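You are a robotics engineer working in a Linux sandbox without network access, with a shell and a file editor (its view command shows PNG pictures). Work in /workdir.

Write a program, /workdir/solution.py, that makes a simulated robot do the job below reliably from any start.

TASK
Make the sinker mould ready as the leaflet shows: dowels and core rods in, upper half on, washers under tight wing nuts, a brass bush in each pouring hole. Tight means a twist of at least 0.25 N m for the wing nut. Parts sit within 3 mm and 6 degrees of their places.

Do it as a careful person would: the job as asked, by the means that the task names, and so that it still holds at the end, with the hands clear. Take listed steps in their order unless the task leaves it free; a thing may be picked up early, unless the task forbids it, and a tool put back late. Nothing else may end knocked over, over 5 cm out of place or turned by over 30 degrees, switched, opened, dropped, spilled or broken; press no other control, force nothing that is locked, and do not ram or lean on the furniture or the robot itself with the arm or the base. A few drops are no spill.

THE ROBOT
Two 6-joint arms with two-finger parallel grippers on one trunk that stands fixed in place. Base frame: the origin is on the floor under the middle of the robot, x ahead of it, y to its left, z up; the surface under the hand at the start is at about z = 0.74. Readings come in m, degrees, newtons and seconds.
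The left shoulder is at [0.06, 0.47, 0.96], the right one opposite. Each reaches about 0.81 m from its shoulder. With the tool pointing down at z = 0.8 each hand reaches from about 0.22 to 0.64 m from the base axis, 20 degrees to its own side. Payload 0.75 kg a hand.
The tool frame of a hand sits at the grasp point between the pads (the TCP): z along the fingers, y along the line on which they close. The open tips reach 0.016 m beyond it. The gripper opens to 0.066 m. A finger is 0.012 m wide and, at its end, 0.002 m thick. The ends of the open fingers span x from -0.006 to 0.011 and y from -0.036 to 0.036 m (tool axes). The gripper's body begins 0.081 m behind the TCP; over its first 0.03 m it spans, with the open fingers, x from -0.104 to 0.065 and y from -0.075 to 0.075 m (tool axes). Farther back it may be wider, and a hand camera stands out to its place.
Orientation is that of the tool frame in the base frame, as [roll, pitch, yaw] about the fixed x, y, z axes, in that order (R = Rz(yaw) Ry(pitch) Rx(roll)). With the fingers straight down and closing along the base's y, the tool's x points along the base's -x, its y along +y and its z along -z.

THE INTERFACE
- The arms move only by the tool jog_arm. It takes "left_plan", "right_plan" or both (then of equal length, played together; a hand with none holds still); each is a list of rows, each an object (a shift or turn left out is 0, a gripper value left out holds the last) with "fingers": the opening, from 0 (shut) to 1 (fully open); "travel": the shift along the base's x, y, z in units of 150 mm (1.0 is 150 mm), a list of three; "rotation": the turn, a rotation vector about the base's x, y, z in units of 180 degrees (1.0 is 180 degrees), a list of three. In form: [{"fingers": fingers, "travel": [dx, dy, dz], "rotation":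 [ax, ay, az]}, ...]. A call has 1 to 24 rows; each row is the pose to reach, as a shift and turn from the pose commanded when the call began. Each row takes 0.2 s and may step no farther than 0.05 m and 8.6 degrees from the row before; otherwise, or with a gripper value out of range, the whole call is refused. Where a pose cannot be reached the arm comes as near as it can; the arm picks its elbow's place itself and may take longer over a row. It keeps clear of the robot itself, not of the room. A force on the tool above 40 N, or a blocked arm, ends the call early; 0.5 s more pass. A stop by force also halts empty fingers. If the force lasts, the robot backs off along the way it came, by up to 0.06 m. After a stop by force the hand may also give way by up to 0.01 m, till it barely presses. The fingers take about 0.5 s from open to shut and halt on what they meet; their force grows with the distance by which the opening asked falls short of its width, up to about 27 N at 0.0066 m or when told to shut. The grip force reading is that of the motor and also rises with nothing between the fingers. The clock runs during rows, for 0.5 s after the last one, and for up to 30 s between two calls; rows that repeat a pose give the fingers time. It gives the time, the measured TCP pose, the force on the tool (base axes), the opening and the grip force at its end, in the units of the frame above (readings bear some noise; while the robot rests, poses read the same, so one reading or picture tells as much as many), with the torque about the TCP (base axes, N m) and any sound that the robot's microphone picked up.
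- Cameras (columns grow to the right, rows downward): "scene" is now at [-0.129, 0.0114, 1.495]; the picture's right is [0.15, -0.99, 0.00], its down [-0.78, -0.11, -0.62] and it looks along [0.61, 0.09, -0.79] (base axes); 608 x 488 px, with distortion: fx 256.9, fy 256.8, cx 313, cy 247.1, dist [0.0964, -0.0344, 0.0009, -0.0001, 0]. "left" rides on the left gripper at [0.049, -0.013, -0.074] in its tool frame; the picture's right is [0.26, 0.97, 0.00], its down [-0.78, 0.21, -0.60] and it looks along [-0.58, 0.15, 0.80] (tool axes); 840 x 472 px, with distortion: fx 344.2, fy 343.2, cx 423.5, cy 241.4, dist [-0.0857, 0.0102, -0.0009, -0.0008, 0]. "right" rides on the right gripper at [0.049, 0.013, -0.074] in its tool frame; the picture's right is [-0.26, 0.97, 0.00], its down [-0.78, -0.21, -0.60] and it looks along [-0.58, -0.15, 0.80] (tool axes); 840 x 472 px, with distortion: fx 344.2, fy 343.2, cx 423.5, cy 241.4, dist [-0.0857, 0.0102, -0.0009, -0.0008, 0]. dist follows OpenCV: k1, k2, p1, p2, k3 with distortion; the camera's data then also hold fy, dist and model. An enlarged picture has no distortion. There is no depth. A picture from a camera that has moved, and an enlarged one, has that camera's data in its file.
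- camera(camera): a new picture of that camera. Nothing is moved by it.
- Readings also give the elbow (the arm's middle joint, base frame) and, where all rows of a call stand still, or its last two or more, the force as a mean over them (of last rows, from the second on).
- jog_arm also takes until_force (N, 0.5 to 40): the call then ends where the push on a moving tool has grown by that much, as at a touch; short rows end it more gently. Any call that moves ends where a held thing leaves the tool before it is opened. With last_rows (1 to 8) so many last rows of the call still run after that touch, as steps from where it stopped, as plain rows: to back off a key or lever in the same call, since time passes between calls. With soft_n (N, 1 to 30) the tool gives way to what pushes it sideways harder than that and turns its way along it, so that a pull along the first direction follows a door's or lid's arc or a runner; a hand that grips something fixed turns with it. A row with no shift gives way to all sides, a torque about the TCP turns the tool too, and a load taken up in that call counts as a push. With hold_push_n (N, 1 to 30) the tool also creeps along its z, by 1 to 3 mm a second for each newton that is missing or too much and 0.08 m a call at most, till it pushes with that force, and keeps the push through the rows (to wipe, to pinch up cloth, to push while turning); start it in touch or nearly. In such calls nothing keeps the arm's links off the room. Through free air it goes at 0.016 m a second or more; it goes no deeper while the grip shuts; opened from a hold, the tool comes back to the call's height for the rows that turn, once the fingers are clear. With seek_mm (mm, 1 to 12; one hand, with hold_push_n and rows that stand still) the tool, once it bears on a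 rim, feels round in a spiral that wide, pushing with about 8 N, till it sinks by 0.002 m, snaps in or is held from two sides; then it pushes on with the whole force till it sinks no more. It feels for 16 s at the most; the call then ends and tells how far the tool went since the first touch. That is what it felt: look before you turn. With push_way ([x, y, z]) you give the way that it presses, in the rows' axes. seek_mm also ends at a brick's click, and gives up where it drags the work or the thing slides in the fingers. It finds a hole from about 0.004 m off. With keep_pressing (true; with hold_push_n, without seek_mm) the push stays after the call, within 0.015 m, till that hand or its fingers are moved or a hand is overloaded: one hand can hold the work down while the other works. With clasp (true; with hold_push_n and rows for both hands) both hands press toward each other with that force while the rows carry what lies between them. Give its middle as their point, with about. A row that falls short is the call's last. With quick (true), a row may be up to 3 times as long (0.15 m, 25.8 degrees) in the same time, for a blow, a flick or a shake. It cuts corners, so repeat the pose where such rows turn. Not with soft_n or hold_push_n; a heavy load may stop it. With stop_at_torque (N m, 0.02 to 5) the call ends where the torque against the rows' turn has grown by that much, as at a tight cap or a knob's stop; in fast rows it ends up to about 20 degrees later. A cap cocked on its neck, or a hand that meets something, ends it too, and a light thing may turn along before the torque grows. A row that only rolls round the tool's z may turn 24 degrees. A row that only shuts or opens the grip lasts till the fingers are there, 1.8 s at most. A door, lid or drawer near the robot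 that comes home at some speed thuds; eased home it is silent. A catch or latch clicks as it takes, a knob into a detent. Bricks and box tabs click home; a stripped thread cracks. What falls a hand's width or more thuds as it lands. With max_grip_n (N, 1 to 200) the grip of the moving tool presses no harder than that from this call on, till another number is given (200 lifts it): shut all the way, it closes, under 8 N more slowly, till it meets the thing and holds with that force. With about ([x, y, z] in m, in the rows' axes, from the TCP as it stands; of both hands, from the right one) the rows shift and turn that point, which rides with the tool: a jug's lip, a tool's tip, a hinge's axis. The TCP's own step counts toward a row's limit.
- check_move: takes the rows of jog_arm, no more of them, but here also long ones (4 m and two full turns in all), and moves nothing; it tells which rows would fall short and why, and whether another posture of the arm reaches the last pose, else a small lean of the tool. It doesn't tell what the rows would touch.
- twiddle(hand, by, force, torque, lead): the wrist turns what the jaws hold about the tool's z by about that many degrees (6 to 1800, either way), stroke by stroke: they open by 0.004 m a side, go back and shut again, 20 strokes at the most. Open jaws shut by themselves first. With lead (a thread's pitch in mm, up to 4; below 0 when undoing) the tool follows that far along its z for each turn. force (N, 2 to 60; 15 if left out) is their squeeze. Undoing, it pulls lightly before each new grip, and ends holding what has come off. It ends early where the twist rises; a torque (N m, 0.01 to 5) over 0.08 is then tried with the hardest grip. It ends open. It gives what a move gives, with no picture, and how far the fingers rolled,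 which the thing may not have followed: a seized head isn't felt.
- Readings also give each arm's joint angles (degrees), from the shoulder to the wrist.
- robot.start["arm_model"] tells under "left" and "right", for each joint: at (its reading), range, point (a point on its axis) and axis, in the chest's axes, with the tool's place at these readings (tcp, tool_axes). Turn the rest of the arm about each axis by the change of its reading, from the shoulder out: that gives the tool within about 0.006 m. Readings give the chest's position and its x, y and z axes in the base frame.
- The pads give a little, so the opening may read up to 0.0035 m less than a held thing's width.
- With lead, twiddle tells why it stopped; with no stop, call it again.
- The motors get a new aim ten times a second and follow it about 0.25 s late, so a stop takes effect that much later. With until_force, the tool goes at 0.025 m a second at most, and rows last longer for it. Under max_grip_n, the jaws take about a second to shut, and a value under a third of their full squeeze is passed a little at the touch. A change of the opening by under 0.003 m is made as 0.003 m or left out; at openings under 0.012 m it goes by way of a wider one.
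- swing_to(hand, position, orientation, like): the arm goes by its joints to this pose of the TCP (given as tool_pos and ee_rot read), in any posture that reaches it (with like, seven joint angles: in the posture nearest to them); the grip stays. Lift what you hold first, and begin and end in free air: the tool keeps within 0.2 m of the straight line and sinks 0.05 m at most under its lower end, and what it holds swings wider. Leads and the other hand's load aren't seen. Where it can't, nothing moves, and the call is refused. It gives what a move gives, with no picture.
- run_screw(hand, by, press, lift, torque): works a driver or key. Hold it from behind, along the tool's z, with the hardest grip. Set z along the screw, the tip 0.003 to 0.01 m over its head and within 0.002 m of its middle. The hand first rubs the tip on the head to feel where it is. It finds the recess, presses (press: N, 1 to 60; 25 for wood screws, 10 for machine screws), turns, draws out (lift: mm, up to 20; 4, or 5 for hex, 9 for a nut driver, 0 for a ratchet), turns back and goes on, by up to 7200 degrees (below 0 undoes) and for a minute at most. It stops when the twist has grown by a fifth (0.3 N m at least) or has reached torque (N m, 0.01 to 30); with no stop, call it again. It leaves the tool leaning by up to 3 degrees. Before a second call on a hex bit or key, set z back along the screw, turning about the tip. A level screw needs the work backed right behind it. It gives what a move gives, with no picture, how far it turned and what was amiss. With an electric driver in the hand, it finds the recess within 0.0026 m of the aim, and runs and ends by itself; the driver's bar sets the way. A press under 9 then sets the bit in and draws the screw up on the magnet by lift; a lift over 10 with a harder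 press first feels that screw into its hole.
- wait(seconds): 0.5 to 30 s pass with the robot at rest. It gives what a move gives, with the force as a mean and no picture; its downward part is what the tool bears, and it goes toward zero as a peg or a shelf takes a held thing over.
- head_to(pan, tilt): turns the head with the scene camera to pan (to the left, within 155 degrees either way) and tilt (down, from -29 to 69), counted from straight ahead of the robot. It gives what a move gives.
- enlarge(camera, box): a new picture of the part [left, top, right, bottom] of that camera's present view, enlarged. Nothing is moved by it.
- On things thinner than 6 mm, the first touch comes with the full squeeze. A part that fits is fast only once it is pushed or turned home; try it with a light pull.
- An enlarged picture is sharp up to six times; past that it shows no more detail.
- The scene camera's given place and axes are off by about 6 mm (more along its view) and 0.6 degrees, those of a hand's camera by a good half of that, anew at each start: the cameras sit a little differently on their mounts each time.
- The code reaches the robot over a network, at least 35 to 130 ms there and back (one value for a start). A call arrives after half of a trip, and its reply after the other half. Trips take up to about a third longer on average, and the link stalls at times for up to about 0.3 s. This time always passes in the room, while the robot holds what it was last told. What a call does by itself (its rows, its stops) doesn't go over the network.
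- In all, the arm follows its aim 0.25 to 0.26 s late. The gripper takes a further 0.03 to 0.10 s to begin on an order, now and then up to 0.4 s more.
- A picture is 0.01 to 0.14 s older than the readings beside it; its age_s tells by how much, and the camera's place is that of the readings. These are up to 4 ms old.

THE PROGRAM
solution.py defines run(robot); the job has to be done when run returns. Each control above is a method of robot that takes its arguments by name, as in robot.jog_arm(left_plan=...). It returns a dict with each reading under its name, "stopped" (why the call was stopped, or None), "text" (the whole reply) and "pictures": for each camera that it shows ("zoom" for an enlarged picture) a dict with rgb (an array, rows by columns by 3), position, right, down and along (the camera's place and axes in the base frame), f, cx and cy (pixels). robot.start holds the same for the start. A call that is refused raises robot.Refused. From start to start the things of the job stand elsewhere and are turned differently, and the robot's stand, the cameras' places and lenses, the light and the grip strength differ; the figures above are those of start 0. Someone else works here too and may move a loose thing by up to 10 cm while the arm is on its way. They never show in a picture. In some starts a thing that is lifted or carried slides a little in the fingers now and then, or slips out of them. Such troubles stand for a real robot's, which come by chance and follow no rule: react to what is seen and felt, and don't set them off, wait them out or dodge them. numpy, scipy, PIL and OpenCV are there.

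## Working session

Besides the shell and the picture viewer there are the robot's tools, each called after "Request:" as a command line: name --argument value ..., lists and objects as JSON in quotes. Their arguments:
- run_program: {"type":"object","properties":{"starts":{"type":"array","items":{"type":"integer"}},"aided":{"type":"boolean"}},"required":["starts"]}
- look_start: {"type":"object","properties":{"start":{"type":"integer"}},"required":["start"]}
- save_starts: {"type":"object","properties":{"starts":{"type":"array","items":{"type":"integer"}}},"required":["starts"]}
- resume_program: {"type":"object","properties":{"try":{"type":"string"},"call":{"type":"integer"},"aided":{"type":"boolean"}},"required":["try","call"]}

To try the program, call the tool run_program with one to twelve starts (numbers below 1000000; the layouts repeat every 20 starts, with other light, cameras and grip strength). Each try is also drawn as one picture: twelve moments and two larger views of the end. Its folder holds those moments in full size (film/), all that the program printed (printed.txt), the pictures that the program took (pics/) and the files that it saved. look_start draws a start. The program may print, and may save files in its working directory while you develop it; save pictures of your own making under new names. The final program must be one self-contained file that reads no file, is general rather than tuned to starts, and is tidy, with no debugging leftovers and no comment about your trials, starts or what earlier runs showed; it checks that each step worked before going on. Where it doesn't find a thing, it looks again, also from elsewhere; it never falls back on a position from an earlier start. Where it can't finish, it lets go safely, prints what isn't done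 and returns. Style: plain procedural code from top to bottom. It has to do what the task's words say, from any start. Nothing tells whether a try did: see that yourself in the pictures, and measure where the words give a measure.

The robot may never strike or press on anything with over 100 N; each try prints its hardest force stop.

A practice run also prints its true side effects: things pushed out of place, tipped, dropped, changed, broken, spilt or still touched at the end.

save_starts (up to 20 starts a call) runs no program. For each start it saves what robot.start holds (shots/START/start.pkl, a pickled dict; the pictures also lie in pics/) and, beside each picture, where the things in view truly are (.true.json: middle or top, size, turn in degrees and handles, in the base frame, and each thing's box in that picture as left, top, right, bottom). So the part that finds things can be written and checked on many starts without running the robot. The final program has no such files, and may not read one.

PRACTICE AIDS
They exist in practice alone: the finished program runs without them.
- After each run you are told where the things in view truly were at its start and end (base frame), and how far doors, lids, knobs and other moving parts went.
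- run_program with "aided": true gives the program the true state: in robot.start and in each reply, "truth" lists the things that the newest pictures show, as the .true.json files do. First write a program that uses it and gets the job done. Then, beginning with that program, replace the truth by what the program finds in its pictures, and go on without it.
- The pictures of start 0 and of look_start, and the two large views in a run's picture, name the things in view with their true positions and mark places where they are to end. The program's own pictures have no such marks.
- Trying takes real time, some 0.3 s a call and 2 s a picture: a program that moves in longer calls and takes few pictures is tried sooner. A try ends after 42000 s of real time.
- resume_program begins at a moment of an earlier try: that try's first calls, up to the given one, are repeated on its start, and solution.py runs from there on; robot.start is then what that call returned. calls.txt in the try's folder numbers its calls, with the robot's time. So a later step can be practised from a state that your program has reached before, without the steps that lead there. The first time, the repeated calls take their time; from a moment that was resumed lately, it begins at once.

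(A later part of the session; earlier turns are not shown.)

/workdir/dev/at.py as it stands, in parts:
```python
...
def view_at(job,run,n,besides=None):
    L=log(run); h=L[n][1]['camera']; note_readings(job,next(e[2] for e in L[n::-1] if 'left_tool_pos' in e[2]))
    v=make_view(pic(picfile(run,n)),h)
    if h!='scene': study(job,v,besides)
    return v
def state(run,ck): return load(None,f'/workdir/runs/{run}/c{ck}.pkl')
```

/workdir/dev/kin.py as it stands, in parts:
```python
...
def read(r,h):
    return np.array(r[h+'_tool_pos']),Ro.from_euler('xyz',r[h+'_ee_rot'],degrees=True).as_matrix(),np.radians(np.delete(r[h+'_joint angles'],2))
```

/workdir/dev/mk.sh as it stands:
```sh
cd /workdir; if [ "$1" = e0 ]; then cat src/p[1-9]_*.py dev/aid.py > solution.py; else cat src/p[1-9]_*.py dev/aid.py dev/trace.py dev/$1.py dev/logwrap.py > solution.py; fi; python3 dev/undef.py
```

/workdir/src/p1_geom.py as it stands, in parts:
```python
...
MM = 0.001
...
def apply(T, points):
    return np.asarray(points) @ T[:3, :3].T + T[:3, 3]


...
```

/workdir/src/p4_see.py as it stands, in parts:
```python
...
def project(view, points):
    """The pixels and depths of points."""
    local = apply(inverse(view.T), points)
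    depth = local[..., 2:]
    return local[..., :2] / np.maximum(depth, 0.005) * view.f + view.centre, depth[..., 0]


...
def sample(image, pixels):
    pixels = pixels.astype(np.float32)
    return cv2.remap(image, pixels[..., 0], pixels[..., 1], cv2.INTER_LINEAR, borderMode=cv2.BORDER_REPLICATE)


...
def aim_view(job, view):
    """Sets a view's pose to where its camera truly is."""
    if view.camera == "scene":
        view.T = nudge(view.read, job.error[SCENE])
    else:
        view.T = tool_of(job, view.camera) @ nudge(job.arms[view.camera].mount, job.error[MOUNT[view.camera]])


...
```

View /workdir/m.png

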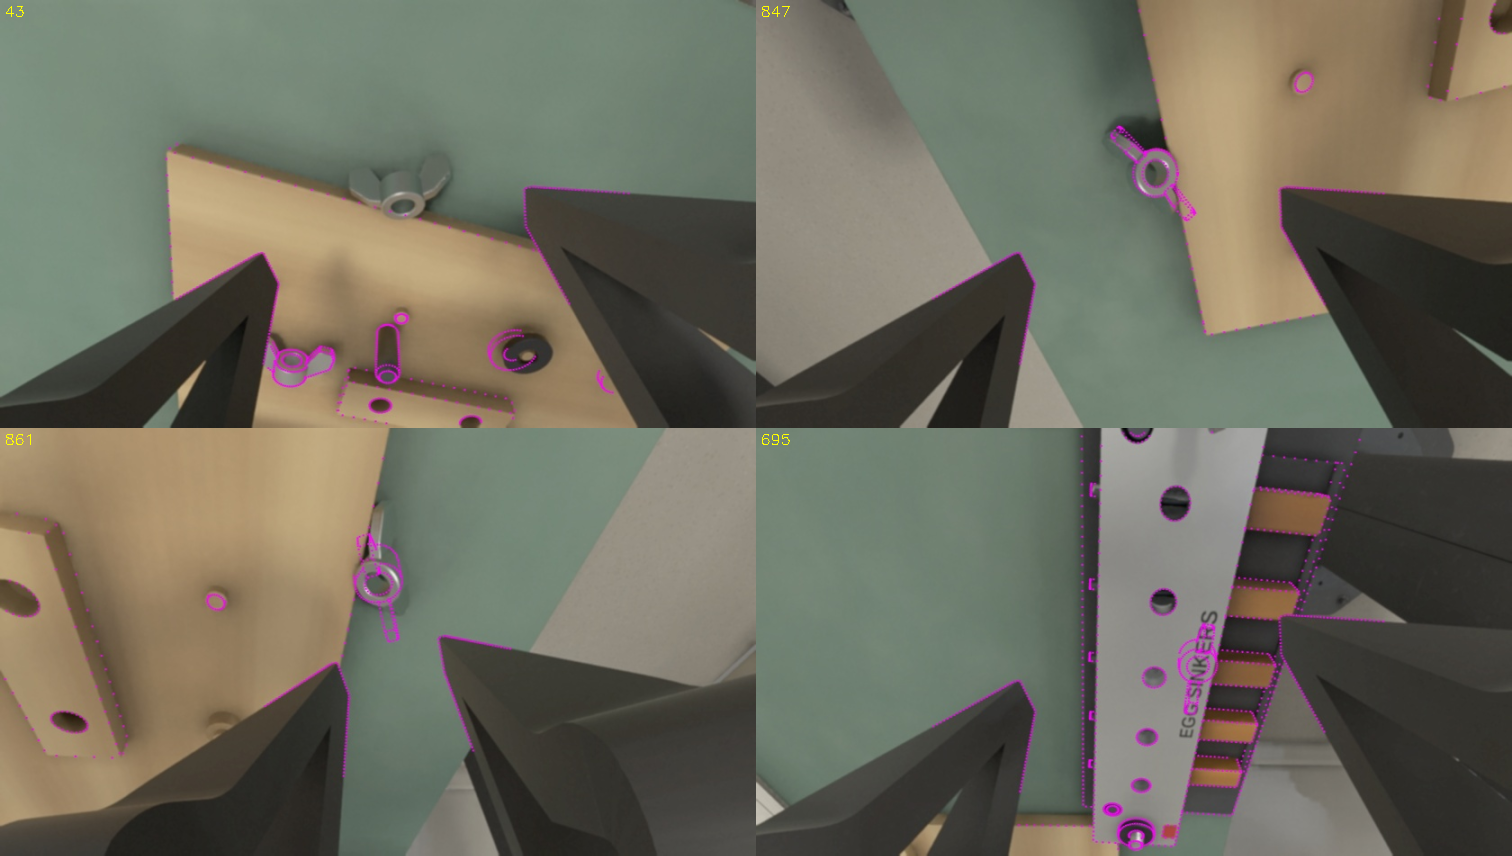

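```bash
cd /workdir; grep -n "^RESTS" src_bak4[12]/p5_find.py src/p5_find.py; ls -d runs/*start{11,31,51,71,91,111,131,151} 2>/dev/null; for r in runs/*start{111,131}; do echo $r; grep "nut#1[34]" $r/out.txt | grep "inspect\|PICK" | cut -c1-170 | head -12; done; cat src/p6_plan.py
```

```text
src_bak41/p5_find.py:19:RESTS = {"rod": (90,), "bush": (0, 180, 90, 50, 115), "dowel": (0, 90), "nut": (90, 0, 180)}
src_bak42/p5_find.py:19:RESTS = {"rod": (90,), "bush": (0, 180, 90, 50, 115), "dowel": (0, 90), "nut": (90, 0, 180)}
src/p5_find.py:19:RESTS = {"rod": (90,), "bush": (0, 180, 90, 50, 115), "dowel": (0, 90), "nut": (90, 120, 0)}
runs/003_start11
runs/008_start11
runs/017_start51
runs/034_start111
runs/036_start111
runs/041_start131
runs/034_start111
[41] inspect nut#13 True [371.5, -374.8, 746.7] [4.0, 2.1, 2.7] tilt 167
[45] inspect nut#14 True [461.2, -399.1, 759.9] [0.3, -0.3, -0.4] tilt 90
[705] PICK nut#14 [454.3, -396.9, 760.6] up [0.14, 0.99, -0.03] right grip 21 cost 31.4/0.2
[730] PICK nut#14 [355.5, -28.0, 797.0] up [-0.03, -0.01, 1.0] right grip 0 cost 0.5/0.0
[872] inspect nut#13 True [365.8, -373.0, 748.6] [-1.1, 0.4, 1.2] tilt 149
[890] inspect nut#13 True [364.6, -372.6, 749.5] [-0.0, 0.1, 0.5] tilt 149
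[908] inspect nut#13 True [364.5, -372.5, 749.9] [0.3, -0.0, 0.1] tilt 149
[921] inspect nut#13 True [350.3, -373.3, 750.2] [-4.2, -6.9, -2.2] tilt 90
[921] PICK nut#13 [346.1, -380.2, 747.9] up [-0.05, 1.0, -0.0] right grip 18 cost 32.4/0.7
[947] PICK nut#13 [353.6, 42.4, 797.0] up [-0.04, 0.03, 1.0] left grip 0 cost 2.4/0.1
runs/036_start111
runs/041_start131
[41] inspect nut#13 True [371.0, -377.5, 747.5] [3.6, 1.9, 2.0] tilt 167
[45] inspect nut#14 True [460.4, -402.7, 760.1] [-0.1, -0.0, -0.0] tilt 91
[494] PICK nut#14 [453.1, -401.6, 760.2] up [0.01, 1.0, -0.04] right grip 21 cost 31.4/0.2
[520] PICK nut#14 [373.2, -65.4, 797.5] up [-0.02, -0.01, 1.0] right grip 0 cost 0.4/0.0
[667] inspect nut#13 True [333.8, -362.2, 749.9] [34.7, -12.9, -1.2] tilt 165
[681] inspect nut#13 True [322.1, -356.2, 749.5] [46.5, -17.3, -0.2] tilt 168
[697] inspect nut#13 True [321.0, -353.9, 752.2] [42.1, -20.1, -2.9] tilt 147
[712] inspect nut#13 True [348.8, -359.9, 749.6] [22.1, -13.1, 1.1] tilt 19
[726] inspect nut#13 True [316.8, -370.0, 746.6] [27.2, -20.2, 0.5] tilt 90
[726] PICK nut#13 [344.0, -390.2, 747.1] up [0.12, 0.99, -0.0] right grip 18 cost 32.3/0.2
[753] PICK nut#13 [392.9, 34.1, 797.9] up [-0.04, 0.06, 1.0] left grip 0 cost 1.1/0.4


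# ---------------------------------------------------------------- room and grips

CELL, MAP_CORNER, MAP_SIZE = 2 * MM, np.array([0.1, -0.8]), np.array([400, 826])
MAP_POINTS = np.stack(np.meshgrid(*[np.arange(n) * CELL for n in MAP_SIZE], indexing="ij"), -1) + MAP_CORNER
FULL_OPENING = 66 * MM
PLAYS = np.array([10, 7, 4.5]) * MM
LEEWAY = 3 * MM
TIP = np.array([3.1, 0, 16.7]) * MM
WORKING_REACH = 0.592
# The upper front edge of the robot's own plinth, as x and z.
PLINTH_CORNER = np.array([0.168, 0.822])
SET_DOWN_COST = 5
UPPER_MASS = 0.5


def cells_of(points):
    x, y = (np.clip(((points[..., i] - MAP_CORNER[i]) / CELL + 0.5).astype(int), 0, MAP_SIZE[i] - 1) for i in (0, 1))
    return x * MAP_SIZE[1] + y


def disc(radius):
    return cv2.getStructuringElement(cv2.MORPH_ELLIPSE, (2 * radius + 1, 2 * radius + 1))


def front_edge(job, view):
    """How far ahead the bench begins."""
    aim_view(job, view)
    rows = MAP_POINTS[55:200, 160:640:8]
    green = sample(colours_of(job, view), project(view, np.dstack([rows, 0 * rows[..., 0] + TABLE]))[0].round()) == BENCH
    return rows[np.argmax(green.mean(1) > 0.4), 0, 0]


def chart_clutter(job, view):
    """Maps the height of whatever large stands on the bench and is no part of the job, taken to be as deep as high."""
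    colours = colours_of(job, view)
    foreign = ((colours == WOOD) | (colours > DIM)).astype(np.uint8)
    for thing in known(job):
        blank(view, foreign, FORMS[thing.kind], place_of(job, thing), 0)
    foreign = cv2.morphologyEx(cv2.morphologyEx(foreign, cv2.MORPH_CLOSE, disc(1)), cv2.MORPH_OPEN, disc(12))
    points = MAP_POINTS[::2, ::2]
    covered, heights = points[..., 0] > job.front + 0.01, np.full(points.shape[:2], TABLE, np.float32)
    for level in np.arange(0, 0.7, 0.014):
        covered &= sample(foreign, project(view, np.dstack([points, 0 * heights + TABLE + level]))[0].round()) > 0
        heights += covered * 0.55 * 0.014
    heights = cv2.morphologyEx(heights, cv2.MORPH_CLOSE, np.ones((1, 21)))
    job.clutter = cv2.resize(heights, tuple(MAP_SIZE[::-1]), interpolation=cv2.INTER_NEAREST)
    job.clutter[MAP_POINTS[..., 0] < job.front] = TABLE - 2 * MM


def relief(job, things):
    """The height of the clutter and of the given things over each cell."""
    heights = job.clutter.copy()
    for thing in things:
        for solid in FORMS[thing.kind].solids:
            corners = apply(thing.T, solid["corners"])[:, :2] - MAP_CORNER
            window = tuple(slice(max(0, int(a / CELL)), int(b / CELL) + 2) for a, b in zip(corners.min(0), corners.max(0)))
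            normals = solid["normals"] @ thing.T[:3, :3].T
            room = solid["offsets"] + normals @ thing.T[:3, 3] - MAP_POINTS[window] @ normals[:, :2].T
            room += 0.6 * MM * np.linalg.norm(normals[:, :2], axis=1)
            up = normals[:, 2] > -1e-6
            top = (room[..., up] / np.maximum(normals[up, 2], 1e-6)).min(-1)
            bottom = (room[..., ~up] / normals[~up, 2]).max(-1)
            heights[window] = np.maximum(heights[window], np.where(top > bottom, top, 0))
    return heights


def room_of(job, *besides):
    """The relief of all that is not held, as it is and widened for finger tips, fingers and the gripper's body."""
    heights = relief(job, [thing for thing in known(job) if not thing.hand and thing not in besides])
    return Record(plain=heights, **{name: cv2.dilate(heights, disc(radius)).ravel()
                                    for name, radius in (("tips", 1), ("fingers", 2), ("body", 5))})


def hand_points(opening):
    """Points on the finger tips, on the rest of the fingers and on the gripper's body, in the tool's axes."""
    def slices(levels, count):
        return np.array([(x, side * (opening / MM / 2 + y), z) for z in levels for side in (-1, 1)
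                         for x in np.linspace(-1.75 - 0.38 * (16.7 - z), 8.1 + 0.26 * (16.7 - z), count)
                         for y in (0.1 * (16.7 - z), 1.7 + 0.41 * (16.7 - z))]) * MM

    body = [(x, y, z) for x, z in ((-17, -72), (19, -72), (-25, -100), (30, -100)) for y in range(-78, 79, 26)]
    body += [(x, y, z) for x, z in ((55, -71), (66, -82), (36, -85), (-104, -95), (-114, -120), (-84, -105), (-40, -87))
             for y in (-21, 0, 21)]
    body += [(x, y, -190) for x in (-40, 40) for y in (-40, 40)]
    return slices((16.7, 12, 7, 1), 3), slices((-6, -15, -25, -36, -48), 4), np.array(body) * MM


def headroom(heights, T, points):
    """How far the lowest of some points, carried by each of the poses T, stays over a relief."""
    moved = points.astype(np.float32) @ T[:, :3, :3].astype(np.float32).transpose(0, 2, 1) + T[:, None, :3, 3].astype(np.float32)
    return (moved[..., 2] - heights[cells_of(moved)]).min(1)


def tip_room(heights, T, width, play):
    """How far the finger tips stay over a relief while they shut on a part from play beyond its width."""
    return headroom(heights, T, np.vstack([hand_points(width + play)[0], hand_points(width)[0]]))


def crowding(room, T, width):
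    """What it costs to grip something of this width at the poses T; infinite where the hand has no room."""
    _, fingers, body = hand_points(width + PLAYS[0])
    space = headroom(room.body, T, body) / MM
    cost = np.where(space < 3, np.inf, np.maximum(12 - space, 0) / 4.5)
    free = np.flatnonzero(cost < np.inf)
    T = T[free]
    edge = np.vstack([hand_points(width + play)[0][:12] for play in (0, PLAYS[-1])])
    space = headroom(room.fingers, T, fingers) / MM
    cost[free] += np.where((space < -2) | (headroom(room.plain.ravel(), T, edge) < -LEEWAY), np.inf, np.maximum(3 - space, 0))
    for heights, play, weight in ((room.tips, PLAYS[-1], 4), (room.tips, PLAYS[0], 1.5), (room.body, PLAYS[0], 0.4)):
        cost[free] += weight * np.clip((MM - tip_room(heights, T, width, play)) / (6 * MM), 0, 1)
    return cost


def plinth_room(T):
    """How much room the gripper has at the poses T before the robot takes it to meet its own plinth."""
    body = T[:, :3] @ np.array([(-0.006, 0, -0.073, 1), (-0.032, 0, -0.104, 1)]).T
    return np.linalg.norm(np.maximum(body[:, ::2] - PLINTH_CORNER[:, None], 0), axis=1).min(1) - 0.095


def strain(job, hand, T, load=0):
    """What the arm's posture costs with the tool at the poses T; infinite where it is out of reach."""
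    q, reach = readings_for(job, hand, T)
    spare = np.minimum(q - JOINT_LOW, JOINT_HIGH - q)
    stretch = reach + 0.024 * load
    cost = (np.maximum(stretch - 0.54, 0) / 0.035) ** 2 + (np.maximum(stretch - 0.574, 0) / 0.01) ** 2
    cost += (np.arccos(np.clip(-T[:, 2, 2], -1, 1)) / (32 * DEG)) ** 2 + (T[:, 2, 1] / 0.2) ** 2
    cost += (np.maximum(35 * DEG - spare[:, 4], 0) / (20 * DEG)) ** 2 + 0.1 * np.abs(q[:, 5])
    return np.where((plinth_room(T) > 0) & (reach < WORKING_REACH) & (spare > 6 * DEG).all(1), cost, np.inf)


def pose_over(job, point, distance, opening, anew=False):
    """The hand and pose, pointing at a point from a distance, that are easiest to get to or that see it anew."""
    poses = np.array([pose(point) @ spin(2, yaw * DEG) @ spin(1, lean * DEG) @ DOWN @ pose(-distance * EZ)
                      for yaw in range(0, 360, 15) for lean in range(-30, 41, 10)])
    ways = np.array([np.abs(readings_for(job, hand, poses)[0] - job.arms[hand].q).max(1) for hand in HANDS])
    cost = np.array([strain(job, hand, poses) for hand in HANDS]) + 3 * crowding(room_of(job), poses, opening)
    cost += 2 * np.abs(ways - job.dice.uniform(1.2, 2.6)) if anew else 0.5 * ways
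    side, best = np.unravel_index(cost.argmin(), cost.shape)
    return HANDS[side] if cost.min() < np.inf else None, poses[best]


def make_grip(T, width, bite, seats=False, roll=24, load=0, risk=0):
    """A pinch of the origin of T, with the tips bite millimetres past it and the jaws up to roll degrees off level."""
    return Record(T=T @ DOWN @ pose(bite * MM * EZ - TIP), width=width * MM, seats=seats, roll=roll * DEG, load=load, risk=risk)


def grips_across(height, heading, width, bite, widest=180, seats=True, **more):
    """Grips at a height on a part's axis that lean from it by up to widest degrees."""
    return [make_grip(pose(height * MM * EZ) @ spin(2, heading * DEG) @ spin(1, lean * DEG), width, bite, seats, **more)
            for lean in range(-widest, widest + (widest < 180), 5)]


def grips_along(height, width, bite, headings=(0,), **more):
    """Grips of a part by its ends."""
    return [make_grip(pose(height * MM * EZ) @ spin(2, heading * DEG) @ spin(0, side * DEG), width, bite, **more)
            for heading in headings for side in (-90, 90)]


HUB_GRIP = make_grip(pose(np.array([-1.6, 0, -5.3]) * MM), 15.3, 1.5, seats=True)
GRIPS = {"dowel": (grips_across(9, 0, 9.7, 1.5) + grips_along(0, 30, 2.5)
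                   + grips_across(-1, 0, 9.7, 1.5, seats=False)[::3] + grips_across(-9, 0, 9.7, 1.5, seats=False)[::3]),
         "rod": grips_across(-27, 0, 12.8, 2.5) + grips_across(-4, 0, 3.8, 2, seats=False)[::2],
         "bush": grips_across(4, 0, 21.6, 2.5) + grips_along(0, 22.2, 3),
         "washer": grips_across(0, 0, 21.8, 0.7, 35),
         "upper": [grip for heading in (0, 180) for grip in grips_across(2.5, heading, 52, 1.5, 30, load=UPPER_MASS)],
         "nut": ([HUB_GRIP] + grips_across(-5.3, 0, 15.3, 1.5, 35, seats=False)
                 + grips_along(-5.3, 9.4, 0.5, np.linspace(-30, 30, 9), roll=65)
                 + grips_along(-5.3, 9.4, -3.2, range(-30, 31, 15), roll=65, risk=5))}
# The turns about its axis that leave a part as it was.
ALIKE = {kind: spin(2, np.arange(0, 360, step) * DEG)
         for kind, step in dict(dowel=10, bush=10, washer=10, rod=90, nut=180, upper=360).items()}
# A rod that lies rolled a little may be pinched askew, and either end of a dowel may become its top.
ASKEW = dict(ALIKE, rod=(ALIKE["rod"][:, None] @ spin(2, np.array([0, -10, 10, -20, 20]) * DEG)).reshape(-1, 4, 4),
             dowel=np.vstack([ALIKE["dowel"], ALIKE["dowel"] @ spin(0, np.pi)]))


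def grip_costs(job, room, places, turns, grips):
    """For each place of a part, each hand and each grip: the cost at the best of some turns, and that turn."""
    parts = np.reshape(places, (-1, 1, 4, 4)) @ turns
    costs = np.full((len(places), 2, len(grips), len(turns)), np.inf)
    for g, grip in enumerate(grips):
        upward = parts[:, :, 2, :3] @ grip.T[:3, :3]
        place, turned = np.nonzero((upward[..., 2] < -np.cos(max(grip.roll, 58 * DEG)))
                                   & (np.abs(upward[..., 1]) < np.sin(grip.roll)))
        T = parts[place, turned] @ grip.T
        cost = np.array([strain(job, hand, T, grip.load) for hand in HANDS])
        some = np.flatnonzero(cost.min(0) < np.inf)
        if len(some):
            cost[:, some] += crowding(room, T[some], grip.width)
        costs[place, :, g, turned] = cost.T + grip.risk
    return costs.min(-1), costs.argmin(-1)


def parking_places(job, room, kind, barred, tilts):
    """Poses with one of some tilts in which a part can be set down on flat free ground, clear of the barred cells."""
    form, places, dice = FORMS[kind], [], job.dice
    high = cv2.dilate(room.plain + barred, disc(5)).ravel()
    low = cv2.erode(room.plain, disc(2)).ravel()
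    levels = TABLE + MM * np.array([0, PLATE_TOP, BOARD_TOP] + [UPPER_TOP] * (kind == "washer"))
    spots = MAP_POINTS[::5, ::5].reshape(-1, 2)
    far = np.array([np.linalg.norm(spots - SHOULDER[hand][:2], axis=1) for hand in HANDS])
    spots = spots[np.argsort(far.max(0) + dice.uniform(0, 0.25, len(spots)) + (far.min(0) > 0.6) + (spots[:, 0] < job.front + 0.04))]
    for tilt in tilts:
        yaws = [0] if kind in ROUND and tilt[2, 2] == 1 else np.arange(0, 360, 30)
        for yaw in yaws:
            T = spin(2, yaw * DEG) @ tilt
            steps = [np.linspace(a, b, int((b - a) / (6 * MM)) + 2) for a, b in zip(form.corners.min(0), form.corners.max(0))]
            foot = np.unique(apply(T, np.stack(np.meshgrid(*steps), -1).reshape(-1, 3))[:, :2].round(4), axis=0)
            cells = cells_of(spots[:1500, None] + foot)
            floor = low[cells].min(1)
            flat = np.flatnonzero((high[cells].max(1) < floor + MM) & (np.abs(floor[:, None] - levels).min(1) < MM))
            flat = np.r_[flat[:12], dice.permutation(flat[12:])[:12]] if len(yaws) > 1 else flat[:400:3]
            places += [pose([*spots[i], floor[i] - apply(T, form.corners)[:, 2].min()]) @ T for i in flat]
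    return places


def tipping_places(job):
    """Poses on the mould from which a nut falls upright, and those it falls into.

    A nut on its side can only be held by its end faces, and the hand has to roll far to raise it: that takes a high place.
    """
    upright = [job.base.T @ pose(np.array([x, BLOCK_Y, UPPER_TOP + 10]) * MM) @ spin(2, yaw * DEG)
               for x in (-51, -17, 17, 51) for yaw in range(0, 360, 15)]
    edge = pose(np.array([0, -7.75, -10]) * MM)
    ways = (edge @ spin(0, 30 * DEG) @ inverse(edge), np.eye(4))
    return ([T @ way @ spin(2, turned * DEG) for T in upright for turned in range(-30, 31, 15)] for way in ways)


def plan_route(job, kind, seats, barred=0, tilts=None):
    """The places on the way of a part, what is left to do from each, and what each grip costs from then on.

    Without seats, the way ends at any parking place.
    """
    room = room_of(job, *[thing for thing in loose(job, kind) if seats and lies_on_mould(job, thing) and kind != "nut"])
    tilts = tilts or [spin(0, rest * DEG) for rest in dict(rod=(90,), upper=(0,), washer=(0,)).get(kind, (0, 90))]
    places = seats + parking_places(job, room, kind, barred, tilts)
    put = grip_costs(job, room, places, ALIKE[kind], GRIPS[kind])[0]
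    put[:len(seats), :, [not grip.seats for grip in GRIPS[kind]]] = np.inf
    rests, take = places, put
    if kind == "nut" and seats:
        tipped, fallen = tipping_places(job)
        put = np.vstack([put, grip_costs(job, room, tipped, ALIKE[kind], GRIPS[kind])[0]])
        take = np.vstack([take, grip_costs(job, room, fallen, ALIKE[kind], GRIPS[kind])[0]])
        places, rests = places + tipped, rests + fallen
    left = np.where(np.arange(len(places)) < (len(seats) or len(places)), 0, np.inf)
    for _ in range(5):
        onward = (put + left[:, None, None]).min(0, initial=np.inf)
        left = np.minimum(left, (take + onward).min((1, 2)) + SET_DOWN_COST)
    return Record(places=places, rests=rests, seats=len(seats), left=left, onward=onward)


def best_move(job, thing, route):
    """The hand and grip with which a part is best picked up for a route; the more often it was tried, the more by chance."""
    costs, turns = grip_costs(job, room_of(job, thing), [thing.T], ASKEW[thing.kind], GRIPS[thing.kind])
    total = costs[0] + route.onward + max(thing.tries - 2, 0) * job.dice.uniform(0, 1, route.onward.shape)
    at = np.unravel_index(total.argmin(), total.shape)
    return Record(thing=thing, cost=total[at], effort=costs[0][at], hand=HANDS[at[0]], grip=GRIPS[thing.kind][at[1]],
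                  turn=ASKEW[thing.kind][turns[0][at]])


def best_push(job, thing):
    """Where a finger tip begins and ends that pushes a part along the ground to where it has the best grip."""
    room, points = room_of(job, thing), apply(thing.T, FORMS[thing.kind].point)
    middle = np.r_[points.mean(0)[:2], points[:, 2].min() + 2 * MM]
    shifts = np.array([spin(2, angle)[:3, 0] * length for angle in np.arange(16) * np.pi / 8 for length in (0.02, 0.035, 0.05)])
    starts = middle + unit(shifts) * ((unit(shifts) @ (points - middle).T).min(1, keepdims=True) - 8 * MM)
    ends = middle + shifts - 5 * MM * unit(shifts)
    way = points + np.linspace(0.2, 1, 5)[:, None, None, None] * shifts[:, None]
    blocked = (room.plain.ravel()[cells_of(way)] > way[..., 2] + 2 * MM).mean((0, 2))
    blocked += (cv2.dilate(room.plain, disc(3)).ravel()[cells_of(np.linspace(starts, ends, 12))] > middle[2]).mean(0)
    costs = grip_costs(job, room, [pose(shift) @ thing.T for shift in shifts], ASKEW[thing.kind], GRIPS[thing.kind])[0]
    costs = np.minimum(costs.min((1, 2)), 20) + 300 * blocked + 40 * np.linalg.norm(shifts, axis=1)
    costs += 100 * (way[-1, ..., 0].min(-1) < job.front + 0.02) + job.dice.uniform(0, thing.tries, len(costs))
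    return starts[costs.argmin()], ends[costs.argmin()]


def best_place(job, hand, route):
    """Where on its route a part is best put, as it now sits in the hand: the place's index and the part's turn."""
    thing, grip, side = job.arms[hand].held, job.arms[hand].grip, HANDS.index(hand)
    held = Record(**{**vars(grip), "T": inverse(thing.T)})
    room = room_of(job)
    for drop in (0, 3 * MM, 6 * MM):
        costs, turns = grip_costs(job, room, [raised(T, drop) for T in route.places], ALIKE[thing.kind], [held])
        total = costs[:, side, 0] + route.left
        total[:route.seats] += -SET_DOWN_COST / 2 if grip.seats else np.inf
        if total.min(initial=np.inf) < np.inf:
            return total.argmin(), ALIKE[thing.kind][turns[total.argmin(), side, 0]]
    raise Trouble(f"no way to put the {thing.kind} down")


# ---------------------------------------------------------------- bringing the mould within reach

DRAG_X = 103 * MM
TRAIL = 0.27
EASY_REACH = 0.555
# A corner of the base may stand out so far over the bench's edge before a foot goes over it.
MOST_OVERHANG = 20 * MM


def state_of(T):
    """The base's x, y and yaw."""
    return np.r_[T[:2, 3], yaw_of(T)]


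def base_poses(states):
    T = spin(2, states[..., 2])
    T[..., :2, 3], T[..., 2, 3] = states[..., :2], TABLE
    return T


def on_base(states, x, y):
    """Where a point of the base (metres) lies in some states."""
    c, s = np.cos(states[..., 2]), np.sin(states[..., 2])
    return np.stack([states[..., 0] + c * x - s * y, states[..., 1] + s * x + c * y], -1)


def shortfall(hand, states, seat, axis=None):
    """How far an upright hand falls short of a seat; if it may lean along one axis of the base only, counted along that."""
    to = on_base(states, *seat[:2, 3]) - SHOULDER[hand][:2]
    if axis is None:
        return np.maximum(np.linalg.norm(to, axis=-1) - EASY_REACH, 0)
    to = np.abs(on_base(states * [0, 0, -1], to[..., 0], to[..., 1]))
    room = EASY_REACH ** 2 - to[..., 1 - axis] ** 2
    return np.maximum(to[..., axis] - np.sign(room) * np.sqrt(np.abs(room)), 0)


def awkwardness(job, states):
    """How hard the mould is to work on: above all, a hand has to stand upright over each stud."""
    cost = sum((np.minimum(*(shortfall(hand, states, seat) for hand in HANDS)) / 0.01) ** 2 for seat in SEATS["nut"])
    cost += (np.maximum(job.front - plate_outline(states)[..., 0].min(-1), 0) / 0.015) ** 2
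    for kind, axis, most in (("dowel", None, 4), ("rod", 1, 4), ("upper", 0, 12), ("bush", None, 4)):
        hand = HANDS[int(sum(thing.T[1, 3] for thing in loose(job, kind)) < 0)]
        cost += sum(np.minimum((shortfall(hand, states, seat, axis) / 0.1) ** 2, 1) * most for seat in SEATS[kind]) / 2
    return cost


def drag_grips(end):
    """Tool poses in the base's axes with the fingers on the sides of its block, at one of its ends."""
    return np.array([pose([end * DRAG_X, BLOCK_Y * MM, (17 + abs(roll) / 6) * MM]) @ spin(0, roll * DEG)
                     @ spin(1, lean * DEG) @ spin(2, flip) @ DOWN @ pose(-TIP)
                     for roll in (0, -11, 11) for lean in range(-40, 41, 10) for flip in (0, np.pi)])


def plate_outline(states):
    x, y = np.linspace(-0.13, 0.13, 14), np.linspace(-0.055, 0.055, 7)
    return on_base(states[..., None, :], np.r_[x, x, 0 * y - 0.13, 0 * y + 0.13], np.r_[0 * x - 0.055, 0 * x + 0.055, y, y])


def free_distance(heights):
    return cv2.distanceTransform((heights < TABLE + MM).astype(np.uint8), cv2.DIST_L2, 3).ravel() * CELL


def pulled(state, end, shifts):
    """The states that the base passes through when one end is led along each of some shifts, in centimetre steps."""
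    held, yaw, trace = on_base(state, end * DRAG_X, BLOCK_Y * MM), np.full(len(shifts), state[2]), []
    for step in range(1, 17):
        yaw = yaw + end * (np.cos(yaw) * shifts[:, 1] - np.sin(yaw) * shifts[:, 0]) / TRAIL
        trace.append(np.c_[on_base(np.c_[held + step * shifts, yaw], -end * DRAG_X, -BLOCK_Y * MM), yaw])
    return np.array(trace)


def stroke_costs(job, state, end, grip, ways):
    """What each centimetre costs that an end is led along some ways: the fingers slip on a lengthwise or a rolled pull."""
    cost = 0.02 + 0.15 * (ways @ spin(2, state[2])[:2, 0]) ** 4 + 0.6 * (abs(grip[1, 2]) > 0.1)
    for there, same, way in job.vain:
        if same == end and np.linalg.norm((there - state) / [0.02, 0.02, 0.15]) < 1:
            cost += 3 * (ways @ way > 0.7)
    return cost


def plan_drags(job):
    """The strokes that bring the base, drawn like a trailer by one end or the other, to a better place."""
    fixed = free_distance(relief(job, known(job, *BOARDS)))
    movable, room = free_distance(relief(job, loose(job))), room_of(job)
    start = state_of(job.base.T)
    least = min(7 * MM, fixed[cells_of(plate_outline(start))].min())
    nearest = min(job.front - MOST_OVERHANG, plate_outline(start)[:, 0].min() - MM)
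    ways = spin(2, np.arange(24) * np.pi / 12)[:, :2, 0]
    grips = {end: drag_grips(end) for end in (-1, 1)}
    beam, best = [(0, start, [])], (awkwardness(job, start), [])
    for depth in range(8):
        ahead = []
        for (spent, state, strokes), end, hand in product(beam, grips, HANDS):
            tools = base_poses(state) @ grips[end]
            effort = strain(job, hand, tools) + 60 * np.abs(tools[:, 2, 1])
            effort += 0 if depth else crowding(room, tools, FULL_OPENING - PLAYS[-1])
            if effort.min() == np.inf:
                continue
            grip, trace = grips[end][effort.argmin()], pulled(state, end, 0.01 * ways)
            rim = plate_outline(trace)
            barred = (fixed[cells_of(rim)].min(-1) < least) | (rim[..., 0].min(-1) < nearest)
            barred |= strain(job, hand, base_poses(trace.reshape(-1, 3)) @ grip).reshape(barred.shape) == np.inf
            cost = stroke_costs(job, state, end, grip, ways) + 0.4 * (movable[cells_of(rim)].min(-1) < least)
            cost = np.cumsum(np.where(barred, np.inf, cost), 0) + spent + 0.8 + 0.15 * effort.min()
            ahead += [(cost[step, i], trace[step, i], strokes, hand, end, grip, trace[:step + 1, i])
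                      for step, i in np.argwhere(cost < np.inf) if step]
        if not ahead:
            break
        states = np.array([way[1] for way in ahead])
        worth = np.array([way[0] for way in ahead]) + awkwardness(job, states)
        order = np.argsort(worth)
        order = order[np.sort(np.unique(np.round(states[order] / [0.02, 0.02, 0.12]), axis=0, return_index=True)[1])]
        beam = [(spent, state, strokes + [Record(hand=hand, end=end, grip=grip, states=trace)])
                for spent, state, strokes, hand, end, grip, trace in (ahead[i] for i in order[:60])]
        best = min(best, (worth[order[0]], beam[0][2]), key=lambda way: way[0])
    return best[1]


def swept_cells(strokes):
    """A map of where the base passes."""
    cells = np.zeros(MAP_SIZE, np.uint8)
    for stroke in strokes:
        for rim in plate_outline(stroke.states):
            paint(cells, (rim - MAP_CORNER)[:, ::-1] / CELL, 1)
    return cells
```

```bash
cd /workdir; cat dev/at.py; ls runs/043_start171/c*.pkl | tr '\n' ' '; cat dev/res.py dev/e13.py
```

```text
import sys,glob,json,re,os,pickle,time; sys.path.insert(0,'/workdir')
import solution as S
from solution import *
def pic(f):
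    p=json.load(open(f)); p['rgb']=cv2.imread(f[:-4]+'png')[...,::-1].copy(); return p
LOGS={}
def log(run):
    if run not in LOGS: LOGS[run]=pickle.load(open(f'/workdir/runs/{run}/log.pkl','rb'))
    return LOGS[run]
def picfile(run,n):
    L=log(run); want=L[n][2]['pictures']['zoom']['position']; k=sum(1 for e in L[:n+1] if 'zoom' in e[2].get('pictures',{}))
    return sorted(glob.glob(f'/workdir/runs/{run}/pics/*_zoom.json'),key=lambda f:int(f.split('/')[-1].split('_')[0]))[k-1]
def view_at(job,run,n,besides=None):
    L=log(run); h=L[n][1]['camera']; note_readings(job,next(e[2] for e in L[n::-1] if 'left_tool_pos' in e[2]))
    v=make_view(pic(picfile(run,n)),h)
    if h!='scene': study(job,v,besides)
    return v
def state(run,ck): return load(None,f'/workdir/runs/{run}/c{ck}.pkl')
runs/043_start171/c1.pkl runs/043_start171/c123.pkl runs/043_start171/c139.pkl runs/043_start171/c157.pkl runs/043_start171/c169.pkl runs/043_start171/c206.pkl runs/043_start171/c241.pkl runs/043_start171/c273.pkl runs/043_start171/c303.pkl runs/043_start171/c335.pkl runs/043_start171/c369.pkl runs/043_start171/c409.pkl runs/043_start171/c451.pkl runs/043_start171/c479.pkl runs/043_start171/c507.pkl runs/043_start171/c533.pkl runs/043_start171/c580.pkl runs/043_start171/c695.pkl runs/043_start171/c709.pkl runs/043_start171/c713.pkl runs/043_start171/c726.pkl runs/043_start171/c730.pkl runs/043_start171/c734.pkl runs/043_start171/c747.pkl runs/043_start171/c751.pkl runs/043_start171/c754.pkl runs/043_start171/c76.pkl runs/043_start171/c807.pkl runs/043_start171/c810.pkl runs/043_start171/c813.pkl runs/043_start171/c858.pkl runs/043_start171/c861.pkl runs/043_start171/c864.pkl runs/043_start171/c99.pkl def resumed(robot,cases):
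    def t(run,ck): return float(open(f'/workdir/runs/{run}/calls.txt').read().split('\n')[ck-1].split()[1])
    c=min(cases,key=lambda c:abs(t(*c[:2])-robot.start['time'])); print('RESUMED',c[:2],robot.start['time'],t(*c[:2]))
    return load(robot,f'/workdir/runs/{c[0]}/c{c[1]}.pkl'),c[2]
def carry_on(job,f,n=3):
    for i in range(n):
        try: f(job); return
        except (Trouble,job.robot.Refused) as e: print(e)
        clear_hands(job); take_stock(job)
def resumed(robot,cases):
    def t(run,ck): return float(open(f'/workdir/runs/{run}/calls.txt').read().split('\n')[ck-1].split()[1])
    c=min(cases,key=lambda c:abs(t(*c[:2])-robot.start['time'])); print('RESUMED',c[:2],robot.start['time'],t(*c[:2]))
    return load(robot,f'/workdir/runs/{c[0]}/c{c[1]}.pkl'),c[2]
def carry_on(job,f,n=3):
    for i in range(n):
        try: f(job); return
        except (Trouble,job.robot.Refused) as e: print(e)
        clear_hands(job); take_stock(job)
def sharp(job,hand,th):
    p=job.robot.camera(camera=hand)['pictures'][hand]; T=tool_of(job,hand)@nudge(job.arms[hand].mount,job.error[MOUNT[hand]])
    m,d=project(Record(T=T,f=p['f'],centre=np.array([p['cx'],p['cy']])),place_of(job,th)[:3,3]); h=max(40,p['f']*.02/d)
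    try: job.robot.enlarge(camera=hand,box=[*(m-(h*1.3,h)),*(m+(h*1.3,h))]); ck(job); P(job,'SHARP',job.things.index(th),m,h)
    except job.robot.Refused as e: print(e)
def dowels(job):
    @wrap('follow_up')
    def _(old,job,view,th,*a):
        f=old(job,view,th,*a)
        if th.kind=='dowel' and view.camera!='scene': sharp(job,view.camera,th)
        return f
    fit_kind(job,'dowel'); check_seated(job,'dowel')
def run(robot):
    job,f=resumed(robot,[('037_start118',511,lambda j:fit_kind(j,'upper')),('037_start122',898,lambda j:fit_kind(j,'nut')),
        ('037_start116',749,lambda j:fit_kind(j,'nut')),('037_start123',139,dowels),('037_start123',397,lambda j:fit_kind(j,'upper')),('037_start116',186,dowels)])
    carry_on(job,f)
```

```bash
cd /workdir; bash dev/mk.sh e0; cat > dev/lab.py <<'E'
from at import *
ims=[]
for run in ['043_start171','043_start160','043_start163','043_start178','042_start152','042_start156']:
    out=open(f'/workdir/runs/{run}/out.txt').read()
    m=[int(x) for x in re.findall(r'\[(\d+)\] PICK upper',out)][0]
    job=state(run,m); up=[t for t in job.things if t.kind=='upper'][0]
    n=[int(x) for x in re.findall(r'\[(\d+)\]   see upper ',out) if int(x)>m][0]
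    v=job.scene; 
    if v is None:
        v=view_at(job,run,n)
    aim_view(job,v)
    X,Y=np.meshgrid(np.arange(-120,120,.25),np.arange(26,-26,-.25))
    pts=apply(up.T,np.dstack([X,Y,0*X+8])*MM)
    im=sample(v.smooth,project(v,pts)[0]).astype(np.uint8)[...,::-1].copy()
    for x in range(-120,120,20): cv2.line(im,(int((x+120)*4),0),(int((x+120)*4),8),(0,0,255))
    for y in range(-20,26,10): cv2.line(im,(0,int((26-y)*4)),(12,int((26-y)*4)),(0,0,255))
    ims.append(im)
cv2.imwrite('/workdir/m.png',np.vstack([np.hstack(ims[i:i+2]) for i in (0,2,4)]))
E
cd dev; python3 lab.py
```

```text
(no output)
```

View /workdir/m.png

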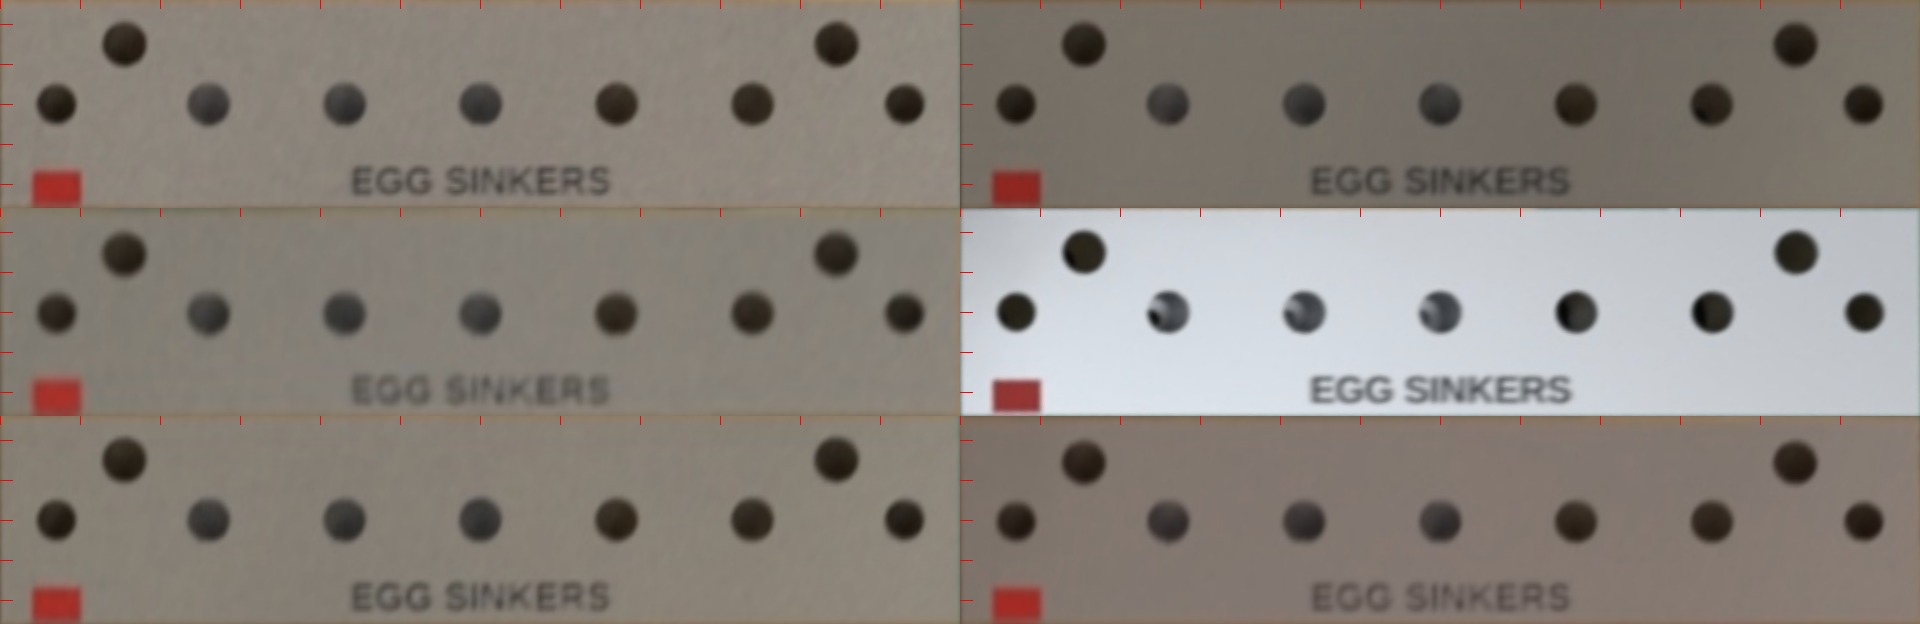

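```bash
cd /workdir; cat dev/bench.sh; ls dev/*.py | tr '\n' ' '; tail -5 /tmp/nut.txt; wc -l /tmp/nut.txt; cp /tmp/nut.txt /tmp/nut_before.txt; cat src/p1_geom.py | sed -n 95,167p
```

```text
cd /workdir; (python3 dev/bench.py $1 0 > /tmp/a.txt 2>&1 & python3 dev/bench.py $1 1 > /tmp/b.txt 2>&1; wait); cat /tmp/a.txt /tmp/b.txt | sort > /tmp/$1.txt
dev/aid.py dev/an1.py dev/an2.py dev/an3.py dev/an4.py dev/an5.py dev/an6.py dev/at.py dev/ba.py dev/ba2.py dev/bench.py dev/bench_make.py dev/cal.py dev/cal2.py dev/col.py dev/col2.py dev/crops.py dev/dbg.py dev/dims.py dev/dp.py dev/dr.py dev/e0.py dev/e1.py dev/e10.py dev/e11.py dev/e12.py dev/e13.py dev/e2.py dev/e3.py dev/e4.py dev/e5.py dev/e6.py dev/e7.py dev/e8.py dev/e9.py dev/ed.py dev/exp1.py dev/exp2.py dev/exp3.py dev/exp4.py dev/exp5.py dev/fing.py dev/ft.py dev/grip.py dev/ins.py dev/jl.py dev/kerr.py dev/kfit.py dev/kin.py dev/lab.py dev/logwrap.py dev/m.py dev/mem.py dev/mnt.py dev/mock.py dev/ns.py dev/nutfit.py dev/nutfit2.py dev/nuts.py dev/p_geom.py dev/raw.py dev/rb.py dev/rd.py dev/replay.py dev/res.py dev/rows.py dev/rs.py dev/s.py dev/sag.py dev/seated.py dev/sl.py dev/st.py dev/stuck.py dev/sup.py dev/t1.py dev/t2.py dev/t3.py dev/t4.py dev/t5.py dev/t6.py dev/t7.py dev/trace.py dev/tri.py dev/undef.py dev/util.py dev/zb.py 113/k2 nut ok 90/-168 None s0.77 m0.95 
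114/k0 nut ok 89/-137 None s0.76 m0.91 
114/k3 nut ok 90/71 None s0.75 m0.87 
115/k1 nut ok 91/124 None s0.77 m0.86 | 160/155 s0.56 margin 0.81
115/k5 nut ok 85/19 None s0.76 m0.90 
32 /tmp/nut.txt

def yaw_of(T):
    return np.arctan2(T[1, 0], T[0, 0])


def angle_between(a, b):
    return np.arccos(np.clip(a @ b, -1, 1))


def doubt(shift, angle):
    """The covariance of a nudge from its deviations in millimetres and degrees, one for all axes or one each."""
    return np.diag(np.r_[np.ones(3) * shift * MM, np.ones(3) * angle * DEG] ** 2)


# ---------------------------------------------------------------- wire models (millimetres)

def loft(lo, hi, smooth=False, trust=(1, 1, 1), colour=None):
    """A convex solid between two polygons; trust weighs its lower, side and upper edges."""
    lo, hi = np.array(lo, float) * MM, np.array(hi, float) * MM
    middle = (lo + hi).mean(0) / 2
    lo2, hi2 = np.roll(lo, -1, 0), np.roll(hi, -1, 0)
    normals = np.vstack([np.cross(hi2 - lo, hi - lo2), np.cross(lo, lo2).sum(0), np.cross(hi, hi2).sum(0)])
    anchors = np.vstack([(lo + lo2 + hi + hi2) / 4, lo.mean(0), hi.mean(0)])
    normals = unit(normals) * np.sign((normals * (anchors - middle)).sum(1, keepdims=True))
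    edges = []
    for i in range(len(lo)):
        edges += [(lo[i], lo2[i], normals[i], normals[-2], True, trust[0]),
                  (lo[i], hi[i], normals[i], normals[(i - 1) % len(lo)], not smooth, trust[1]),
                  (hi[i], hi2[i], normals[i], normals[-1], True, trust[2])]
    corners = np.vstack([lo, hi])
    return dict(edges=edges, corners=corners, normals=normals, offsets=(normals * anchors).sum(1), colour=colour,
                middle=middle, radius=np.linalg.norm(corners - middle, axis=1).max())


def box(x0, x1, y0, y1, z0, z1, trust=(1, 1, 1), colour=None):
    plan = [(x0, y0), (x1, y0), (x1, y1), (x0, y1)]
    return loft([(x, y, z0) for x, y in plan], [(x, y, z1) for x, y in plan], False, trust, colour)


def oval(x, y, z, rx, ry=None, count=24):
    a = np.arange(count) * 2 * np.pi / count
    grow = 2 / (1 + np.cos(np.pi / count))
    return np.c_[x + grow * rx * np.cos(a), y + grow * (ry or rx) * np.sin(a), np.full(count, z)]


def round_bar(x, y, z0, z1, r0, r1=None, trust=(1, 1, 1), colour=None):
    return loft(oval(x, y, z0, r0), oval(x, y, z1, r1 or r0), True, trust, colour)


def mark(points, normal=EZ, trust=1, closed=True):
    """A line drawn on a face, such as the rim of a hole."""
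    points = np.array(points, float) * MM
    ends = zip(points, np.roll(points, -1, 0) if closed else points[1:])
    return dict(edges=[(a, b, normal, normal, True, trust) for a, b in ends])


def shape(step, *pieces):
    """The pieces' solids, and their edges as points about step millimetres apart."""
    rows = []
    for piece in pieces:
        for a, b, n1, n2, sharp, trust in piece["edges"]:
            length = np.linalg.norm(b - a)
            count = int(length / (step * MM) + 0.63) or 1
            rows += [(a + (b - a) * (i + 0.5) / count, (b - a) / length, n1, n2, sharp, piece.get("rounding", 0) * MM,
                      trust * min(1, length / count / (step * MM)) ** 0.5) for i in range(count) if trust]
    names = ("point", "tangent", "n1", "n2", "sharp", "rounding", "trust")
    form = Record(**{name: np.array(column) for name, column in zip(names, zip(*rows))})
    form.solids = [piece for piece in pieces if "corners" in piece]
    form.corners = np.vstack([solid["corners"] for solid in form.solids])
    form.middle = (form.corners.min(0) + form.corners.max(0)) / 2
    form.radius = np.linalg.norm(form.corners - form.middle, axis=1).max()
    return form
```

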